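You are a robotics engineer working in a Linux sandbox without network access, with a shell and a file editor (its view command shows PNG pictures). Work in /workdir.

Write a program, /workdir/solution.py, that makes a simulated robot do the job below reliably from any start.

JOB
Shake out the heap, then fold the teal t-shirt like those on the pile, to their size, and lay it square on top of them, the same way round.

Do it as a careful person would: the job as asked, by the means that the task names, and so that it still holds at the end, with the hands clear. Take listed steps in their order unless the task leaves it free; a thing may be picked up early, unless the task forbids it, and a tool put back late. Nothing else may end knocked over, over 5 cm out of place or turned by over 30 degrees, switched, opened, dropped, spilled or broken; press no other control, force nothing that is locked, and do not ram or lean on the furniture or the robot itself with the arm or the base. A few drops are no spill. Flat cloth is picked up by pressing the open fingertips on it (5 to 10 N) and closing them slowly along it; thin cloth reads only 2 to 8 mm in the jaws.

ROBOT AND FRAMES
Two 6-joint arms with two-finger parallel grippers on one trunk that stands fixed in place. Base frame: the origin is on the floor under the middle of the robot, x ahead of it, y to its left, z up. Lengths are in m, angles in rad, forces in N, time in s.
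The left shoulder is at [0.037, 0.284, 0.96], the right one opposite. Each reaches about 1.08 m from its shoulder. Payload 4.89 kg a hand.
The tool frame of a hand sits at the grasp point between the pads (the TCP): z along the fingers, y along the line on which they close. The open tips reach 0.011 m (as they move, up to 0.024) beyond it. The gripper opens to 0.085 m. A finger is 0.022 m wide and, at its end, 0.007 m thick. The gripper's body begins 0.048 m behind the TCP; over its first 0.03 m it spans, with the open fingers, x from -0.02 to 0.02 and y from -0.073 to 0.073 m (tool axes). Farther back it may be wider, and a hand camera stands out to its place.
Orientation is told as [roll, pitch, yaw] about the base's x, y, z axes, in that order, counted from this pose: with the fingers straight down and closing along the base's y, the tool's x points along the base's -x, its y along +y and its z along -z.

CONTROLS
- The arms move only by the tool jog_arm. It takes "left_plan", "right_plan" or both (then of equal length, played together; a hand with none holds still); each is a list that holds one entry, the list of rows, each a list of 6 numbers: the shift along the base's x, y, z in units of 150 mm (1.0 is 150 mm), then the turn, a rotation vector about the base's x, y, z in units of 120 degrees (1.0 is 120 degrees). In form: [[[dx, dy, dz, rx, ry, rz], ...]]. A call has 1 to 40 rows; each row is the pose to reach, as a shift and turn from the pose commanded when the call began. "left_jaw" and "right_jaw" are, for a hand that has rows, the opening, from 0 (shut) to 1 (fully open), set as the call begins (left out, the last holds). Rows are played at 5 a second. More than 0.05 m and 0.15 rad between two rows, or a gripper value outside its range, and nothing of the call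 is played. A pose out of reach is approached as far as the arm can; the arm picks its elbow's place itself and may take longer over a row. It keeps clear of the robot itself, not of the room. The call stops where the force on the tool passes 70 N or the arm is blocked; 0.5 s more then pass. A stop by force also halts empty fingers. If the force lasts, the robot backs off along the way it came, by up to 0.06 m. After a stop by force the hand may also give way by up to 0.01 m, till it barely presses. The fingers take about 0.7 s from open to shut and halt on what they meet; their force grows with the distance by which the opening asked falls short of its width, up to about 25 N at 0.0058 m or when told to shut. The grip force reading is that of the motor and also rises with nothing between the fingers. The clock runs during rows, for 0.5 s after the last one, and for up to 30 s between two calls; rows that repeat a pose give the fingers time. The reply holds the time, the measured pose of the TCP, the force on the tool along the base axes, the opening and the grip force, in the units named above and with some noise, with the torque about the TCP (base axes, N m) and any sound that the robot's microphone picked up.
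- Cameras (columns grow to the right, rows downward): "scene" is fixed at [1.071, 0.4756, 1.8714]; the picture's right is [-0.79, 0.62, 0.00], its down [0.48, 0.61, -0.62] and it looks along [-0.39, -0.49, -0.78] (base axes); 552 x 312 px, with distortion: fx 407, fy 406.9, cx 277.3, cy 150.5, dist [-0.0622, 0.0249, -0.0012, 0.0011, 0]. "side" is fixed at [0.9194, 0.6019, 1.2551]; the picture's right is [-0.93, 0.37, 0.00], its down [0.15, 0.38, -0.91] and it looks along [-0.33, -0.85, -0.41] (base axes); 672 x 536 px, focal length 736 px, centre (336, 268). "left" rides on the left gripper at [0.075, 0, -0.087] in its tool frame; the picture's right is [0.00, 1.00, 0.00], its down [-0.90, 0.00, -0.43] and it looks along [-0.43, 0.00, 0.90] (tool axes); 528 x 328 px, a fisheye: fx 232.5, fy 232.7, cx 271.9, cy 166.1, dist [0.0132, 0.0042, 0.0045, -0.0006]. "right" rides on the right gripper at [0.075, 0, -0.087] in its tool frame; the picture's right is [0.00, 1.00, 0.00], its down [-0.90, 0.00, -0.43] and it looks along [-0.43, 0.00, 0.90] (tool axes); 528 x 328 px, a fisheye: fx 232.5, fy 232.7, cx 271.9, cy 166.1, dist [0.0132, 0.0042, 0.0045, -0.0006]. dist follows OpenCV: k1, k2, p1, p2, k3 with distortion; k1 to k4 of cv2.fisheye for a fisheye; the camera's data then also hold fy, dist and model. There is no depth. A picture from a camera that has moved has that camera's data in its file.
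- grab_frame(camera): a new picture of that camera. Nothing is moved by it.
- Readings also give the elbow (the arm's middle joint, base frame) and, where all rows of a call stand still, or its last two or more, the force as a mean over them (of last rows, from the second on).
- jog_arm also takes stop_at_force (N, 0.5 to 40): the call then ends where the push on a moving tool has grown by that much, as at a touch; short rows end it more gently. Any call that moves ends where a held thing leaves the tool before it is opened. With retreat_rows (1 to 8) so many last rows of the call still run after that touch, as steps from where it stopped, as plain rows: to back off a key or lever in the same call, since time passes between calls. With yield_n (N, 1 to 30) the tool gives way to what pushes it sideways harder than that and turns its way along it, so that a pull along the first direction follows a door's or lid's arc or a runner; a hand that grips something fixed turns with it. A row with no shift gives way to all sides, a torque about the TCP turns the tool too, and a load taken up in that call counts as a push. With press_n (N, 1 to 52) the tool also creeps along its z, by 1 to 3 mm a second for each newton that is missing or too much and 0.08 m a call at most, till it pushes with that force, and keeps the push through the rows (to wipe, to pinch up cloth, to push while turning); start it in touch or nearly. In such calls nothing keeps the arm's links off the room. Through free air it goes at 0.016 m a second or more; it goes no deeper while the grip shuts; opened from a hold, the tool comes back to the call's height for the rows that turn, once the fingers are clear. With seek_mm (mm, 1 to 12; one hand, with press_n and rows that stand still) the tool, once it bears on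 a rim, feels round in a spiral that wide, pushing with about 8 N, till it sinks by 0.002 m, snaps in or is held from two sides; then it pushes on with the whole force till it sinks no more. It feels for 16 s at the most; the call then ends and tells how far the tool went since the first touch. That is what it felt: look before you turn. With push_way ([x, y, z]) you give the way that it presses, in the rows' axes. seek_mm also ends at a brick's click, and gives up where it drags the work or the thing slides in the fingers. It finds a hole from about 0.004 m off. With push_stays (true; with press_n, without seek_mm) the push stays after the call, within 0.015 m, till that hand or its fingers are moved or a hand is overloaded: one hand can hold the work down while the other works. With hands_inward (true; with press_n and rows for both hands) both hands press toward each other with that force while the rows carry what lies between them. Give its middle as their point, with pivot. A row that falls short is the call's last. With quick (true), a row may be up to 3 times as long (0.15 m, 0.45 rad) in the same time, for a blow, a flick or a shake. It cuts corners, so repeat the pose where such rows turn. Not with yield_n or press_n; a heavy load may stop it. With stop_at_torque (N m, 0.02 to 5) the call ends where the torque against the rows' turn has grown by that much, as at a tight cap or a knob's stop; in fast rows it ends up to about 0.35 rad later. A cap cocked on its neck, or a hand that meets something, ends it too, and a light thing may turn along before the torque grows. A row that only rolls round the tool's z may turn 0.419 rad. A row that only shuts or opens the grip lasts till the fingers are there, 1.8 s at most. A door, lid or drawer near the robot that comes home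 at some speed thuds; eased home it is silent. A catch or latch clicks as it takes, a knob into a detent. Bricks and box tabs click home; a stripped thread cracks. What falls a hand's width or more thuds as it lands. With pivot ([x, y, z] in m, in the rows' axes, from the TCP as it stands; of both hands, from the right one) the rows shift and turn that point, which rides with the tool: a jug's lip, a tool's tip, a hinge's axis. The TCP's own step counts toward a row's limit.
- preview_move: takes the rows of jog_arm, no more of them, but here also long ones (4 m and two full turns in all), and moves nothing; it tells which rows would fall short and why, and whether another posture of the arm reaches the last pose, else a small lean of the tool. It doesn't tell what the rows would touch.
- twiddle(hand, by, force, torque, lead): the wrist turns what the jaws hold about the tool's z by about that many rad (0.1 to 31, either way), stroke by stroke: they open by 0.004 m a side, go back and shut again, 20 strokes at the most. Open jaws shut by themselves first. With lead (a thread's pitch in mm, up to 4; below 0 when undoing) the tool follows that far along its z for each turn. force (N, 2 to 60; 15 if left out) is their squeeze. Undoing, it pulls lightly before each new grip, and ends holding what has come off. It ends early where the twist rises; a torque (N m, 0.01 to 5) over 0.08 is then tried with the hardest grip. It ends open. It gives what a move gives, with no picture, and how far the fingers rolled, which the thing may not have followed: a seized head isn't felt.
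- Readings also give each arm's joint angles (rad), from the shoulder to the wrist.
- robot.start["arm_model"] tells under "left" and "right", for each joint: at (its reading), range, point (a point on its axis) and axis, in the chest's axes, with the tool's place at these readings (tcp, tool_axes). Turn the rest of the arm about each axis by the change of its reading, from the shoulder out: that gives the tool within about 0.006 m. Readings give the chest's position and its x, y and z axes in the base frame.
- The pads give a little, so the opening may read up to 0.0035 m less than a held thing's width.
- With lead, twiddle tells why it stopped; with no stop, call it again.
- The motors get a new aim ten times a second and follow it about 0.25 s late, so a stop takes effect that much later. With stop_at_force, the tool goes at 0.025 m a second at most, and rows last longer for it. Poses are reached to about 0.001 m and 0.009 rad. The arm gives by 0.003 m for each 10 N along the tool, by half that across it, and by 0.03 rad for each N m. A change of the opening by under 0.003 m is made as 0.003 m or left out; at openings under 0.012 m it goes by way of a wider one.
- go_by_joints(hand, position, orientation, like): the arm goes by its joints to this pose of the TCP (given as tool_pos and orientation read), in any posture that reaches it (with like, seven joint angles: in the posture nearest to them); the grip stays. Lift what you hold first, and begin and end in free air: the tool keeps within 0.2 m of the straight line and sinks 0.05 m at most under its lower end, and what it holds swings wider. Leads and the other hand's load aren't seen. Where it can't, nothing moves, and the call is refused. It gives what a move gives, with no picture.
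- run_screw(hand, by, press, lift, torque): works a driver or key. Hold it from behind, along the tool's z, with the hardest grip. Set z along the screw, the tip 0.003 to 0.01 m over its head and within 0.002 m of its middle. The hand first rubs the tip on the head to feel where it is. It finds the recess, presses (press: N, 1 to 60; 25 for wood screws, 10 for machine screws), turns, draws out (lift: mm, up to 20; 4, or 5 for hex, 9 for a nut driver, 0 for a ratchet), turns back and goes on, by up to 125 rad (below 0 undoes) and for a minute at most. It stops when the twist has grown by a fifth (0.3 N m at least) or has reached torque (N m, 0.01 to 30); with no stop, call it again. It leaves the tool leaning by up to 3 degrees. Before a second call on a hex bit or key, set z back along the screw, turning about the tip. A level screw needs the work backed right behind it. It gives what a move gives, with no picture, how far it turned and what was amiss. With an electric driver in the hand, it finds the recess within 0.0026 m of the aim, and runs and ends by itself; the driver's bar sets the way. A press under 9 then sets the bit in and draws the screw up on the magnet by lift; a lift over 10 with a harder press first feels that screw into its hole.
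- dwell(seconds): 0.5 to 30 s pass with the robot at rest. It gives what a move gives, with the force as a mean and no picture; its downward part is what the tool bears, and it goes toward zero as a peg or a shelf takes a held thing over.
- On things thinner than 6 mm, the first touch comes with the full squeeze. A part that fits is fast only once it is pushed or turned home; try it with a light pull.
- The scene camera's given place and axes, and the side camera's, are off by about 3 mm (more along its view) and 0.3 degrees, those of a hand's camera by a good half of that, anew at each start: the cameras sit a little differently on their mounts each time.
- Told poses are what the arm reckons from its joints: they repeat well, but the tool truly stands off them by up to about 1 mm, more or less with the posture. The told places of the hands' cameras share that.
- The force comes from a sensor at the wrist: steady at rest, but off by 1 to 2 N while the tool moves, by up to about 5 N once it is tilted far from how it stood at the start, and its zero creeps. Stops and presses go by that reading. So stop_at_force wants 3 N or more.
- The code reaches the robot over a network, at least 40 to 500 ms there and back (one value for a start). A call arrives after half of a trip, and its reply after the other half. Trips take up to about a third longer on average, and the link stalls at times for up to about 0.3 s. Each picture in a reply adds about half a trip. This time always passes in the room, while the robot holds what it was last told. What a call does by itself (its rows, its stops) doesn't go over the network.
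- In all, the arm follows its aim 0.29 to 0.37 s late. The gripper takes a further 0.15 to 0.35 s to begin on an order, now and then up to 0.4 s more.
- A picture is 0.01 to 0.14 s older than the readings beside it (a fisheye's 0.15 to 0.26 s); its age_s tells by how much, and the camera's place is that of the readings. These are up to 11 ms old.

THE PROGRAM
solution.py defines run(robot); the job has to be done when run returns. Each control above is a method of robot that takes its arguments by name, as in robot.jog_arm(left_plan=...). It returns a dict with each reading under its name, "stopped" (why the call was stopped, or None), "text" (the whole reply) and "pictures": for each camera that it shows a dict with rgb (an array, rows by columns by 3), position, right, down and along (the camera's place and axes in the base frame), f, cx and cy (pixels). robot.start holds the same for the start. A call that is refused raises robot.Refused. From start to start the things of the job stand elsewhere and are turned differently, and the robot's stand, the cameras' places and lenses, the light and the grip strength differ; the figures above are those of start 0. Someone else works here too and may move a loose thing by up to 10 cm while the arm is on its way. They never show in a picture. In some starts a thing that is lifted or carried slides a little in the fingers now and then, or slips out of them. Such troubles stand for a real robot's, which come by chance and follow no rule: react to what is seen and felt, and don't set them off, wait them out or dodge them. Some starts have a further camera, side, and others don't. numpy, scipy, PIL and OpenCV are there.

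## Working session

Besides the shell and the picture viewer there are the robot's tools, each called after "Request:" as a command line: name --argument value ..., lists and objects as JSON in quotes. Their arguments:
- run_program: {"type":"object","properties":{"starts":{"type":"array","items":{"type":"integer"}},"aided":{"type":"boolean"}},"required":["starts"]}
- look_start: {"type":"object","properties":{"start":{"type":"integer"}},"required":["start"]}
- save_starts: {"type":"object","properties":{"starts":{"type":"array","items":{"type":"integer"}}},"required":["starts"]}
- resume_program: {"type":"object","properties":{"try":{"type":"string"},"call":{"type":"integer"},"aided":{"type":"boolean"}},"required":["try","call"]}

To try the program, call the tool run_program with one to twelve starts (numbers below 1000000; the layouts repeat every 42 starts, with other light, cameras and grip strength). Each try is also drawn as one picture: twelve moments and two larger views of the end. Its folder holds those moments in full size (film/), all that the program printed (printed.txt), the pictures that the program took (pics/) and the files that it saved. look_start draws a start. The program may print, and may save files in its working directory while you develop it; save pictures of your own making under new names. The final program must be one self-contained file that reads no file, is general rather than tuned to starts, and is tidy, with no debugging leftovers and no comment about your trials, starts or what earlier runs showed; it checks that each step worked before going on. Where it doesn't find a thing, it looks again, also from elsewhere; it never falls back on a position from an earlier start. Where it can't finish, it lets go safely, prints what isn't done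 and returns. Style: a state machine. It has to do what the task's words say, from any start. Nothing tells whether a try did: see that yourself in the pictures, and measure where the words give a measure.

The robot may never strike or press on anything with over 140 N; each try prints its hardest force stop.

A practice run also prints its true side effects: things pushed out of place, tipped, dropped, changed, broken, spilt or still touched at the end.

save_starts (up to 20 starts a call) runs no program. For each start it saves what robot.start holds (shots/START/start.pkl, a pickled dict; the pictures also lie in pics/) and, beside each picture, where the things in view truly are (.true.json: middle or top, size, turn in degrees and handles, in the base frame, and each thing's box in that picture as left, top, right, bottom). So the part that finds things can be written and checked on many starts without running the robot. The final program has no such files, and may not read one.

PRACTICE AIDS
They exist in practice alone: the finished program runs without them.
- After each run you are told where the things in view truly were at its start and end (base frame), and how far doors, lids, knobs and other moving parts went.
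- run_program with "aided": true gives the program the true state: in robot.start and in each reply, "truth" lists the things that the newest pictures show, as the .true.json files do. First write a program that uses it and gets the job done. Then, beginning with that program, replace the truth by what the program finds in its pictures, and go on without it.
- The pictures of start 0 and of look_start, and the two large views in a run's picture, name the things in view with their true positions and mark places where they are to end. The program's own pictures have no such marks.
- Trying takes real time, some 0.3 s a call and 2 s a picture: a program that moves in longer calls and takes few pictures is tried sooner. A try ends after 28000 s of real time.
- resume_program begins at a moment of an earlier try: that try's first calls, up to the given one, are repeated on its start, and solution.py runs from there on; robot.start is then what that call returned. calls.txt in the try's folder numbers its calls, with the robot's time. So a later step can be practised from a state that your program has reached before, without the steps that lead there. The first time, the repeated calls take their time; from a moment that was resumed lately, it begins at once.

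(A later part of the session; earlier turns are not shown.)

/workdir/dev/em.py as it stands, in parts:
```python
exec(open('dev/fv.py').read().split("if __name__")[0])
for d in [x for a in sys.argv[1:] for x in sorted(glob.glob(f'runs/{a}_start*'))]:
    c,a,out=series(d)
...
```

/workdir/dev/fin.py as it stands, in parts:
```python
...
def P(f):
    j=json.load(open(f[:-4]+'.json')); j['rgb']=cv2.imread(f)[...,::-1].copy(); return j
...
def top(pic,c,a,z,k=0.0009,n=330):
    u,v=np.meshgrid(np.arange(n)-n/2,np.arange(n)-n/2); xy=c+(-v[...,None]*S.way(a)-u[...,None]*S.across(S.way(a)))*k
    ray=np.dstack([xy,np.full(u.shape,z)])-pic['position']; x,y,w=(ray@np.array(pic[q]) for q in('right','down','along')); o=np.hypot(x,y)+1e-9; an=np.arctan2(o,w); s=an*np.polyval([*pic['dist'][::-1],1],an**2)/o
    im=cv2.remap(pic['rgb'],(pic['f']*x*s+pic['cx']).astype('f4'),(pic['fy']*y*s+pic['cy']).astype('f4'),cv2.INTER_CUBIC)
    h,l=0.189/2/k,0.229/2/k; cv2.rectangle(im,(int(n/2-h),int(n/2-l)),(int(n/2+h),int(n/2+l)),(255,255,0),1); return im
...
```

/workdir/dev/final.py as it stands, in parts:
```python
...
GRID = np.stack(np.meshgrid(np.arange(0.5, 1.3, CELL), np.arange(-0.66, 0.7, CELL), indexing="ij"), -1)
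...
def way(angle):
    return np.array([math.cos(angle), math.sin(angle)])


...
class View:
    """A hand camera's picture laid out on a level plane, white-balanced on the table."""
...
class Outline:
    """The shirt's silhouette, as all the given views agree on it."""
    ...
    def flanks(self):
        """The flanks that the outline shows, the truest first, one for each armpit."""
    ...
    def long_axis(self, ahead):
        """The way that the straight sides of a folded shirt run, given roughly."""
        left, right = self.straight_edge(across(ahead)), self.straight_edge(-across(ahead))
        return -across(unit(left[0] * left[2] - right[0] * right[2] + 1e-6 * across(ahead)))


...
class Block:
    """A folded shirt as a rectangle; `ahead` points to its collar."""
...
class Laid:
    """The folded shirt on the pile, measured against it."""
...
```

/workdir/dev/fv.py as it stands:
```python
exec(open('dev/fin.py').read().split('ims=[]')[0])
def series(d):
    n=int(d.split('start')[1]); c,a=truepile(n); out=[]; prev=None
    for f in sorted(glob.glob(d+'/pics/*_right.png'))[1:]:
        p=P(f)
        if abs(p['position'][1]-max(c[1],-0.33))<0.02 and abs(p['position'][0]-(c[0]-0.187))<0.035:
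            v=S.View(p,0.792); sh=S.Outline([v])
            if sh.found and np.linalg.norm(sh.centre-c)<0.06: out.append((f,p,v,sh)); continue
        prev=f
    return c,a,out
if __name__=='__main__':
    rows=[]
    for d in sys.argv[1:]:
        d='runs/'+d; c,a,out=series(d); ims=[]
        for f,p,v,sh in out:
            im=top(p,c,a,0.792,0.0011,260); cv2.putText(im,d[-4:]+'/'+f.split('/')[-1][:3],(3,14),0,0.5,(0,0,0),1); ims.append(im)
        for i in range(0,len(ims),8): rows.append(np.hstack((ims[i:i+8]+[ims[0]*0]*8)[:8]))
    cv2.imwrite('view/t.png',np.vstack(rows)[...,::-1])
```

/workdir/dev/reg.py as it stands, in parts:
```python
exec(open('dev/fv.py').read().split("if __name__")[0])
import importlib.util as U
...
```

View /workdir/view/t.png

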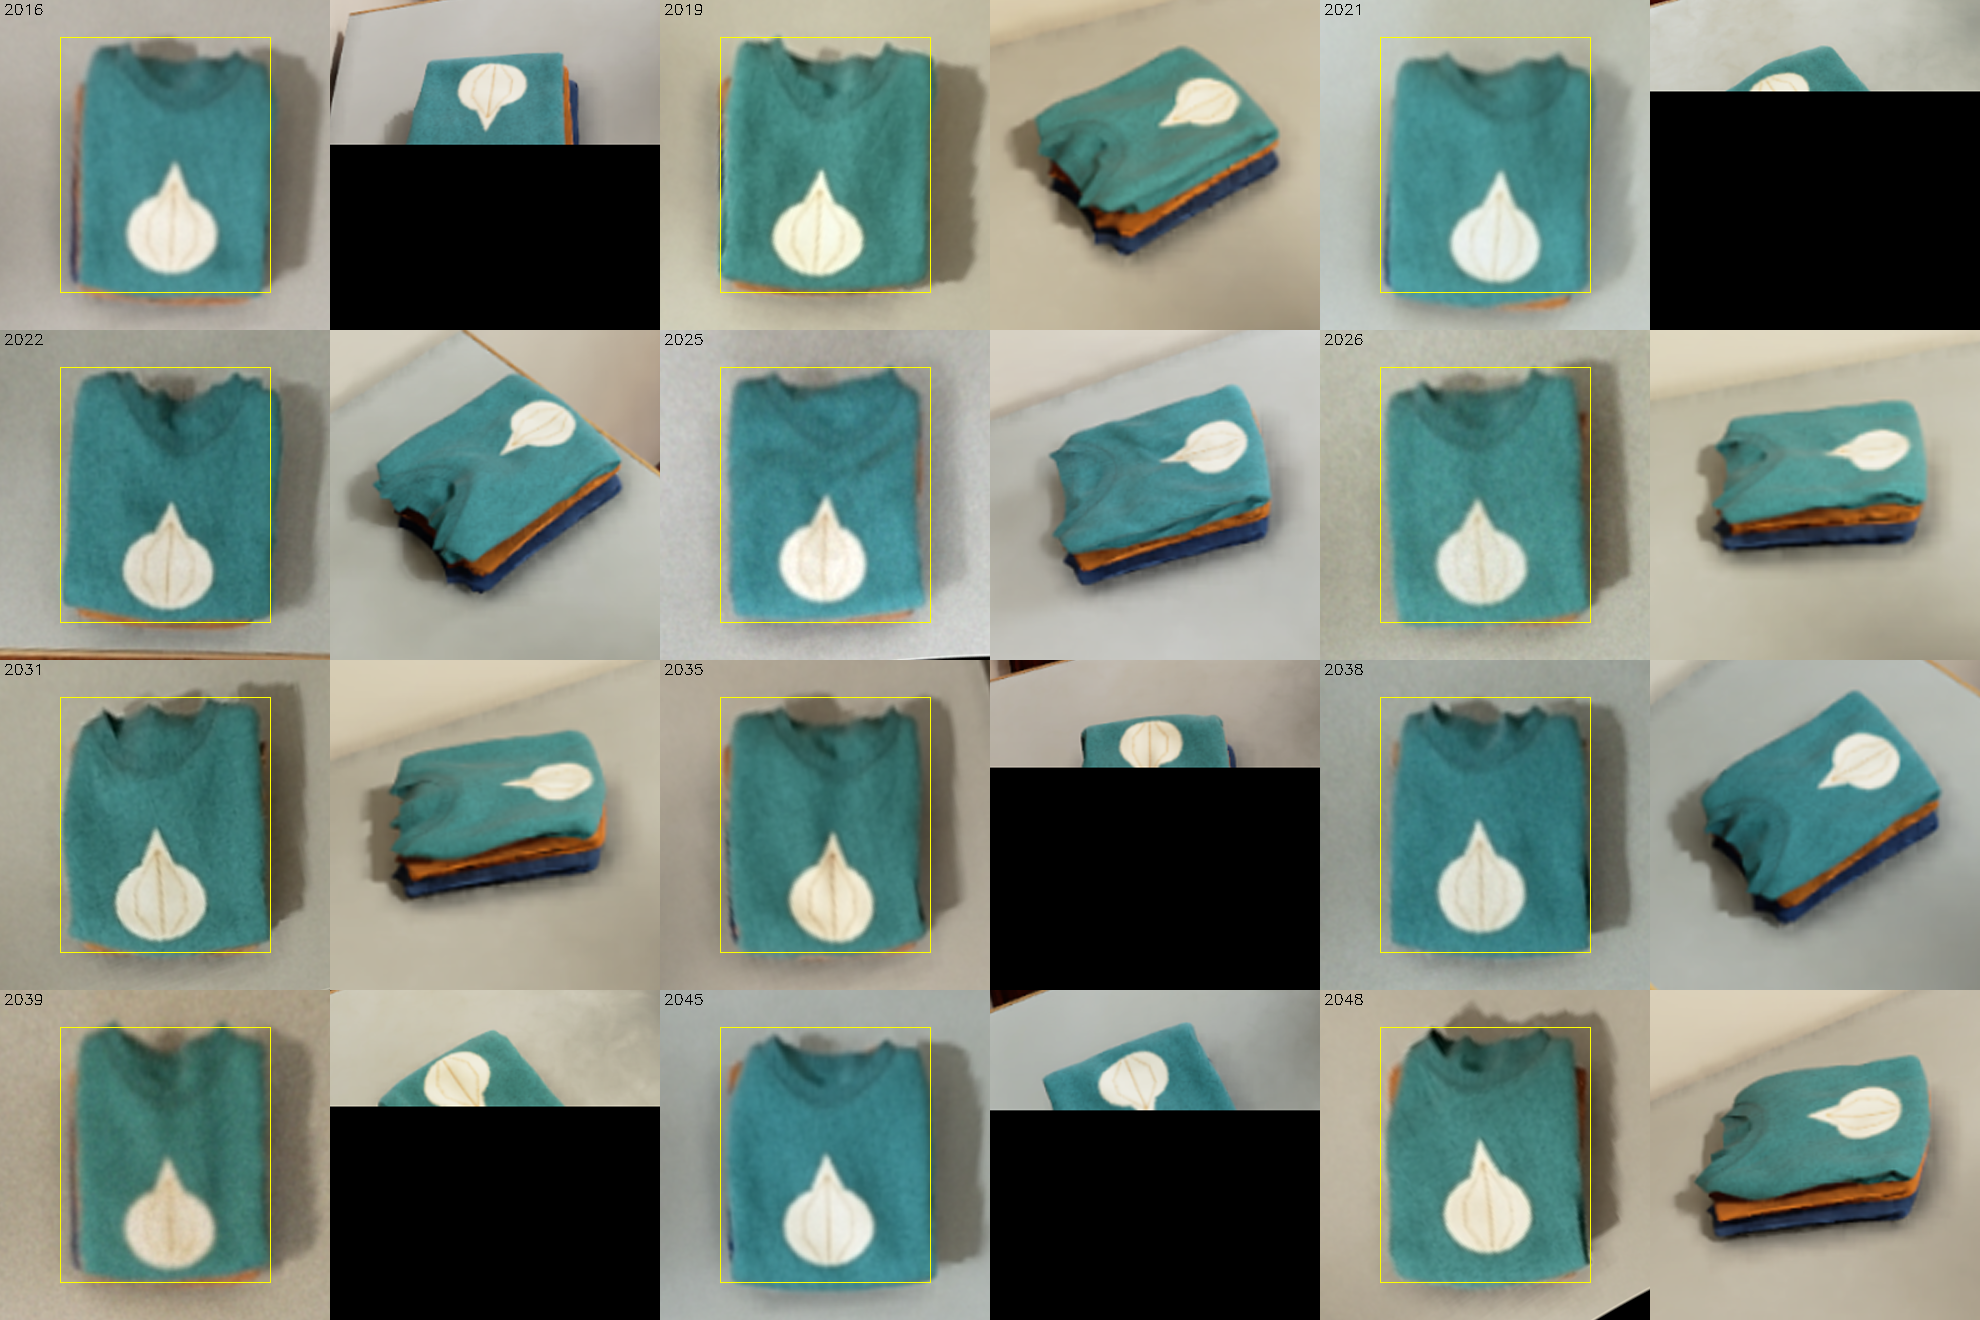

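```bash
cd /workdir; cat > dev/ws.py <<'E'
exec(open('dev/fv.py').read().split("if __name__")[0])
import os,io,contextlib
def pairs(d):
    for f in sorted(glob.glob(d+'/pics/*_left.png'))[1:]:
        n=int(os.path.basename(f)[:3]); g=f'{d}/pics/{n+1:03d}_right.png'
        if os.path.exists(g): yield n,P(f),P(g)
if __name__=='__main__':
  for d in [x for a in sys.argv[1:] for x in sorted(glob.glob(f'runs/{a}_start*'))]:
    ev=[]
    for n,a,b in pairs(d):
        sh=S.Outline([S.View(p,0.749) for p in(a,b)])
        if not sh.found: continue
        B=S.Block(sh,sh.long_axis(np.array([0,1.]))); fill=sh.area/B.length/B.width
        if B.width<0.22 and B.length>0.39 and fill>0.9: ev.append((n,f'S{B.width*1000:.0f}b{B.bulge*1000:.0f}'))
        elif B.width<0.22 and B.length<0.25 and fill>0.88 and sh.area>0.031:
            sh=S.Outline([S.View(p,0.756) for p in(a,b)]); B=S.Block(sh,sh.long_axis(np.array([0,1.]))); ev.append((n,f'P{B.width*1000:.0f}x{B.length*1000:.0f}'))
        else: ev.append((n,'.'))
    with contextlib.redirect_stdout(io.StringIO()): c,a,out=series(d)
    for f,p,v,sh in out:
        class pl: centre=c; collar=S.way(a); length=0.221; width=0.186
        l=S.Laid(v,sh,pl); ev.append((int(os.path.basename(f)[:3]),f'{l.own.width*1000:.0f}/{l.crease*100:.0f}'))
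    print(d[-4:],' '.join(x for _,x in sorted(ev)).replace('. ','.'))
E
python3 dev/ws.py 016 017
```

```text
1009 ..........S182b6 P190x203 173/10 178/6 179/6 185/4 184/5 184/5
1012 ........S170b4 P179x208 P181x199 178/10 181/8 181/8 182/9 182/6 183/7
1016 ........S170b2 P175x201 171/11 171/6 173/16 173/7
1019 .....S169b3 P170x207 165/16 169/12 174/13 177/7
1022 ....S166b4 P169x208 169/9 170/12 180/9 182/12
1026 .........S172b6 P177x204 P177x199 180/8 182/5 182/5
1029 ........S173b3 P178x207 167/10 174/6
1032 .....S177b3 P182x213 179/17 179/8
1036 ....S171b117 ...S173b2 P176x205 173/8 176/8 177/8
1038 ......S170b7 P177x203 174/8 176/6 178/10 179/10 180/6 181/8
1043 ......S168b10 P172x204 171/8 174/8
1046 ........S175b8 P187x216 175/9 178/6 177/9 179/7 176/9 180/10 .........S177b2 P179x211 172/16 177/8
2016 .S169b82 ...S164b7 P174x206 166/8 170/6
2019 ......S180b2 P186x209 175/17 179/9 184/11 185/8
2021 ........S178b5 P181x208 171/9 177/4 180/6 179/5
2022 ........S174b5 P183x211 172/34 182/10 187/8
2025 ........S171b4 P181x205 161/11 168/9 166/8 168/8 170/8
2026 ......S169b3 P174x208 167/16 169/11 172/11 174/5
2031 ......S178b2 P184x212 174/18 177/6
2035 .......S161b3 S162b4 ..S177b90 ..S167b4 P172x206 171/14 171/7
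2038 ......S168b3 P168x209 169/8 175/6 180/9 182/7 184/7 185/23 190/33 189/30 .....S172b3 P173x212 P174x208 174/7 176/7 176/6
2039 .....S163b3 P166x206 157/17 160/22 167/7 165/14 168/7 167/8
2045 ...................S176b6 P180x208 P180x205 180/9 185/6 184/7
2048 ...S173b122 .........S170b4 P174x217 P172x212 166/11 173/7 171/5
```

```bash
cd /workdir; cat > dev/iv.py <<'E'
exec(open('dev/ws.py').read().split("if __name__=='__main__':\n  for")[0])
ims=[]
for d in sys.argv[1:]:
    for n,a,b in list(pairs('runs/'+d))[2:]:
        vs=[S.View(p,0.746) for p in(a,b)]; sh=S.Outline(vs); my=(a['position'][1]+b['position'][1])/2
        rgb=np.where((S.GRID[...,1]>my)[...,None],vs[0].rgb,vs[1].rgb); im=np.ascontiguousarray((np.clip(rgb*190,0,255)).astype('u1')[35:315,190:560][::-1,::-1])
        t=' '.join(f'{f.misfit:.1f}/{f.side:.2f}' for f in sh.flanks()[:2]) if sh.found else ''
        im=cv2.resize(im,None,fx=0.8,fy=0.8,interpolation=cv2.INTER_AREA); cv2.putText(im,f'{d[-4:]}/{n} {t}',(3,12),0,0.42,(0,0,200),1); ims.append(im)
while len(ims)%7: ims.append(ims[0]*0)
cv2.imwrite('view/t.png',np.vstack([np.hstack(ims[i:i+7]) for i in range(0,len(ims),7)])[...,::-1])
E
python3 dev/iv.py 017_start2035 017_start2045 017_start2048
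```

```text
(no output)
```

View /workdir/view/t.png

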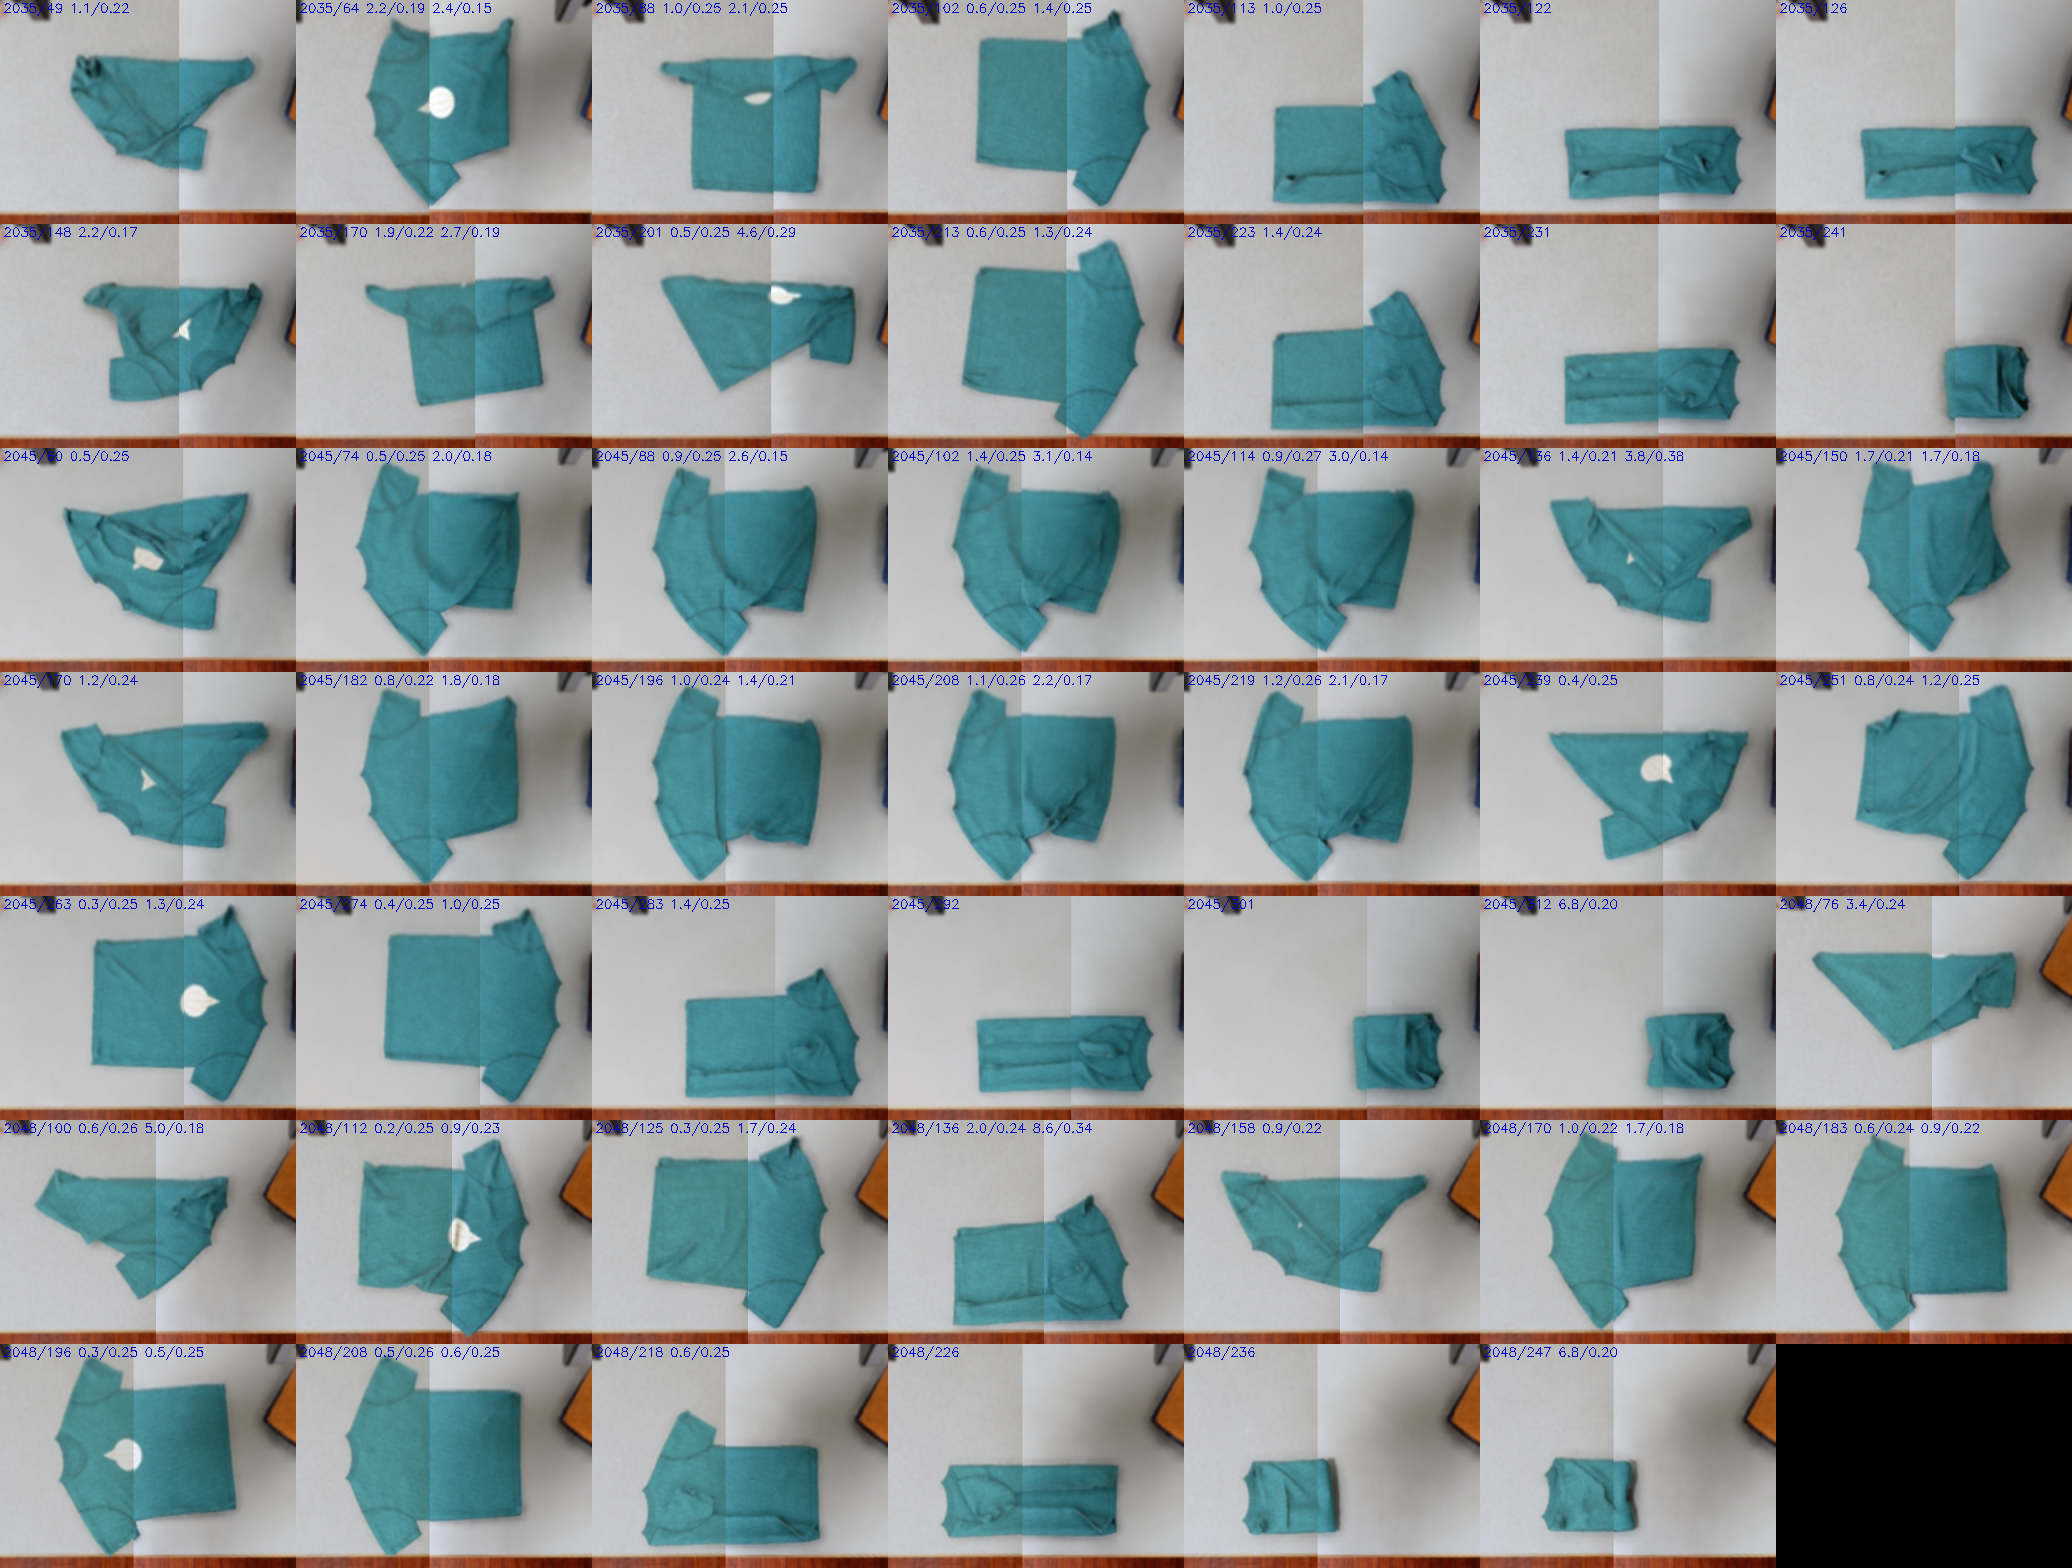

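```bash
cd /workdir && cmp solution.py dev/final.py && cmp solution.py dev/final_017.py && wc -l solution.py && grep -n "SPREADING\|0\.022\|0\.018\|0\.014" solution.py | head -40; ls -d */ ; ls tries 2>/dev/null | tail -5
```

```text
1168 solution.py
46:HEM_DEPTH, HEM_OPENING = 0.018, 0.06
48:SPREADING = 0.005           # the packet widens by this when it is carried and smoothed
544:        chest = plain & (along > own.back + 0.018) & (along < own.front - 0.062) & (off < own.width / 2 - 0.015)
557:                block.at(end * np.clip(1.15 * short, least, 0.022), side * np.clip(1.15 * narrow, 0, 0.02)))
568:            tugs.append((own.at(np.clip(place @ own.ahead, own.back + 0.022, own.front - 0.055),
569:                                np.clip(place @ own.aside, own.right + 0.026, own.left - 0.026)), 0.014 * out))
580:        sized = -0.012 < own.length - pile.length < 0.025 and abs(own.width - pile.width) < 0.018
582:            "its edges are off the pile's": self.offset > 0.018,
835:        return (out, collar @ out + (self.pile.width - SPREADING) / 2, False) if flat else None
844:        size, width = np.ptp(self.shirt.cells @ across(inward)), self.pile.width - SPREADING
845:        good = (length > 0.33 and 0.41 < size < 0.47 and flank.side > 0.228 and abs(neck - width / 2) < 0.018
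873:            return [laid.corner_tug(-1, side, self.block.width, 0.014) for side in (1, -1)]
986:        flaps = {h: max(0.038, grips[h][0] @ out - crease - (0.014 if h == sleeve_hand else 0.008)) for h in HANDS}
994:            self.move({h: [self.shifted(h, [-0.01, 0, 0.018]), (self.above(feet[h] + flaps[h] * out, 0.02), None)]
1000:        if not -0.022 < strip.width - self.pile.width < 0.016 or strip.bulge > 0.02 or strip.length < 0.4:
1014:            off = strip.side_at(along + 0.008, side) - 0.022 * side
1024:                or packet.bulge > 0.018):
dev/
pics/
runs/
shots/
start0/
view/
```

```bash
cd /workdir && python3 dev/ws.py 017 2>&1 | tail -30
```

```text
2016 .S169b82 ...S164b7 P174x206 166/8 170/6
2019 ......S180b2 P186x209 175/17 179/9 184/11 185/8
2021 ........S178b5 P181x208 171/9 177/4 180/6 179/5
2022 ........S174b5 P183x211 172/34 182/10 187/8
2025 ........S171b4 P181x205 161/11 168/9 166/8 168/8 170/8
2026 ......S169b3 P174x208 167/16 169/11 172/11 174/5
2031 ......S178b2 P184x212 174/18 177/6
2035 .......S161b3 S162b4 ..S177b90 ..S167b4 P172x206 171/14 171/7
2038 ......S168b3 P168x209 169/8 175/6 180/9 182/7 184/7 185/23 190/33 189/30 .....S172b3 P173x212 P174x208 174/7 176/7 176/6
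2039 .....S163b3 P166x206 157/17 160/22 167/7 165/14 168/7 167/8
2045 ...................S176b6 P180x208 P180x205 180/9 185/6 184/7
2048 ...S173b122 .........S170b4 P174x217 P172x212 166/11 173/7 171/5
```

```bash
cd /workdir && sed -n 1,120p solution.py
```

```text
"""Shakes out the teal t-shirt, folds it to the size of the pile and lays it square on top.

The job is a state machine (class Job); each state acts, checks the outcome and returns the next state:

    survey -> inspect -> string_out -> spread -> inspect        shake the heap open
                      -> hang_by_side -> inspect                 till it lies flat, back up
                      -> fold_side (twice) -> fold_in_half -> place -> verify <-> tidy
    a setback leads to put_down -> inspect; a badly laid shirt to take_off -> put_down

Lengths are in m, angles in rad, forces in N, places in the base frame. A hand's pose is the point between
its fingertips and a rotation matrix.
"""
import math

import cv2
import numpy as np
from scipy.ndimage import binary_fill_holes, gaussian_filter1d, maximum_filter1d
from scipy.spatial.transform import Rotation as Rot

# The robot.
HANDS = ("left", "right")
SIDE = {"left": 1.0, "right": -1.0}
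UP = np.array([0.0, 0.0, 1.0])
DOWN = np.diag([-1.0, 1.0, -1.0])
UPPER_ARM, FOREARM, WRIST_OFFSET, WRIST_LINK, HAND_LENGTH = 0.425, 0.392, 0.134, 0.1, 0.242
TIP = 0.024                 # shut fingertips beyond the TCP
SPARE = 0.012               # reach kept in reserve
WALL_SIDE = -0.505          # no joint goes farther right than this
# Fingertips, knuckles and camera of a half-open hand, from between the fingertips in tool axes.
HAND_CORNERS = np.array([[x, y * side, z] for side in (1, -1) for x, y, z in
                         ((0.011, 0.03, 0), (0.02, 0.07, -0.072), (-0.02, 0.07, -0.072), (0.095, 0.02, -0.105))])

# Pictures are laid out on this grid; outlines are sampled every STEP.
CELL, STEP = 0.002, 0.003
GRID = np.stack(np.meshgrid(np.arange(0.5, 1.3, CELL), np.arange(-0.66, 0.7, CELL), indexing="ij"), -1)
PATCH = GRID[:161, :161] - GRID[80, 80]

# Half the outline of the flat t-shirt: distance from its middle line, distance down from the collar.
NECK_POINT, SLEEVE_TIP, HEM_CORNER = np.array([0.052, 0.0]), np.array([0.247, 0.098]), np.array([0.157, 0.43])
# Angles at the armpit and at the tip of a sleeve that lies open, and of one doubled along its length.
SLEEVE_ANGLES = ((0.78, 1.27), (1.1, 0.55))

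# Least jaw openings that show a hold on any cloth, on the hem's layers, on the layers at the packet's fold.
HOLDING, HEM_HOLDING, FOLD_HOLDING = 0.0012, 0.0035, 0.007
# Those two grips: distance in from the edge, jaw opening.
HEM_DEPTH, HEM_OPENING = 0.018, 0.06
FOLD_DEPTH, FOLD_OPENING = 0.024, 0.068
SPREADING = 0.005           # the packet widens by this when it is carried and smoothed
TUG_INSET, TUG_FORCE = 0.038, 4
PILE_SLIDE = 0.02           # tugs may not push the pile on once it has slid this far

MAX_SETBACKS, MAX_HANGS, MAX_REGRIPS, MAX_TIDYINGS, MAX_SMOOTHINGS, MAX_REFOLDS = 12, 5, 2, 7, 2, 3
LAST_REFOLD_TIME, TIME_LIMIT = 1400, 2400


class Setback(Exception):
    """A step went wrong; the shirt is put down and looked at again."""


class GiveUp(Exception):
    """The job cannot be finished."""


# Geometry

def unit(v):
    v = np.asarray(v, float)
    return v / (np.linalg.norm(v) + 1e-12)


def heading(v):
    return math.atan2(v[1], v[0])


def way(angle):
    return np.array([math.cos(angle), math.sin(angle)])


def across(v):
    return np.array([-v[1], v[0]])


def frame(ahead):
    """A level direction and the one to its left, as rows."""
    return np.array([ahead, across(ahead)])


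def swing(a, b):
    """Angle from one level direction to another."""
    return np.arctan2(a[..., 0] * b[..., 1] - a[..., 1] * b[..., 0], (a * b).sum(-1))


def turn(axis, angle):
    return Rot.from_rotvec(unit(axis) * angle).as_matrix()


def lean(toward, angle):
    """Rotation that swings fingers pointing down toward a level direction."""
    return turn([toward[1], -toward[0], 0.0], angle)


def upright(yaw=0.0):
    return turn(UP, yaw) @ DOWN


def lifted_by(height, tension=0.15):
    """Reach that a dragged cloth loses when its end is held at this height."""
    return math.sqrt(height ** 2 + 2 * height * tension) - tension * math.acosh(1 + height / tension)


def spaced(line, gap):
    """Evenly spaced points on a polyline and their right-hand normals."""
    run = np.r_[0, np.cumsum(np.linalg.norm(np.diff(line, axis=0), axis=1))]
    at = np.linspace(0, run[-1], max(3, int(run[-1] / gap)) + 1)
    points = np.c_[np.interp(at, run, line[:, 0]), np.interp(at, run, line[:, 1])]
    step = np.diff(points, axis=0)
    step /= np.linalg.norm(step, axis=1, keepdims=True)
    return (points[1:] + points[:-1]) / 2, np.c_[step[:, 1], -step[:, 0]]
```

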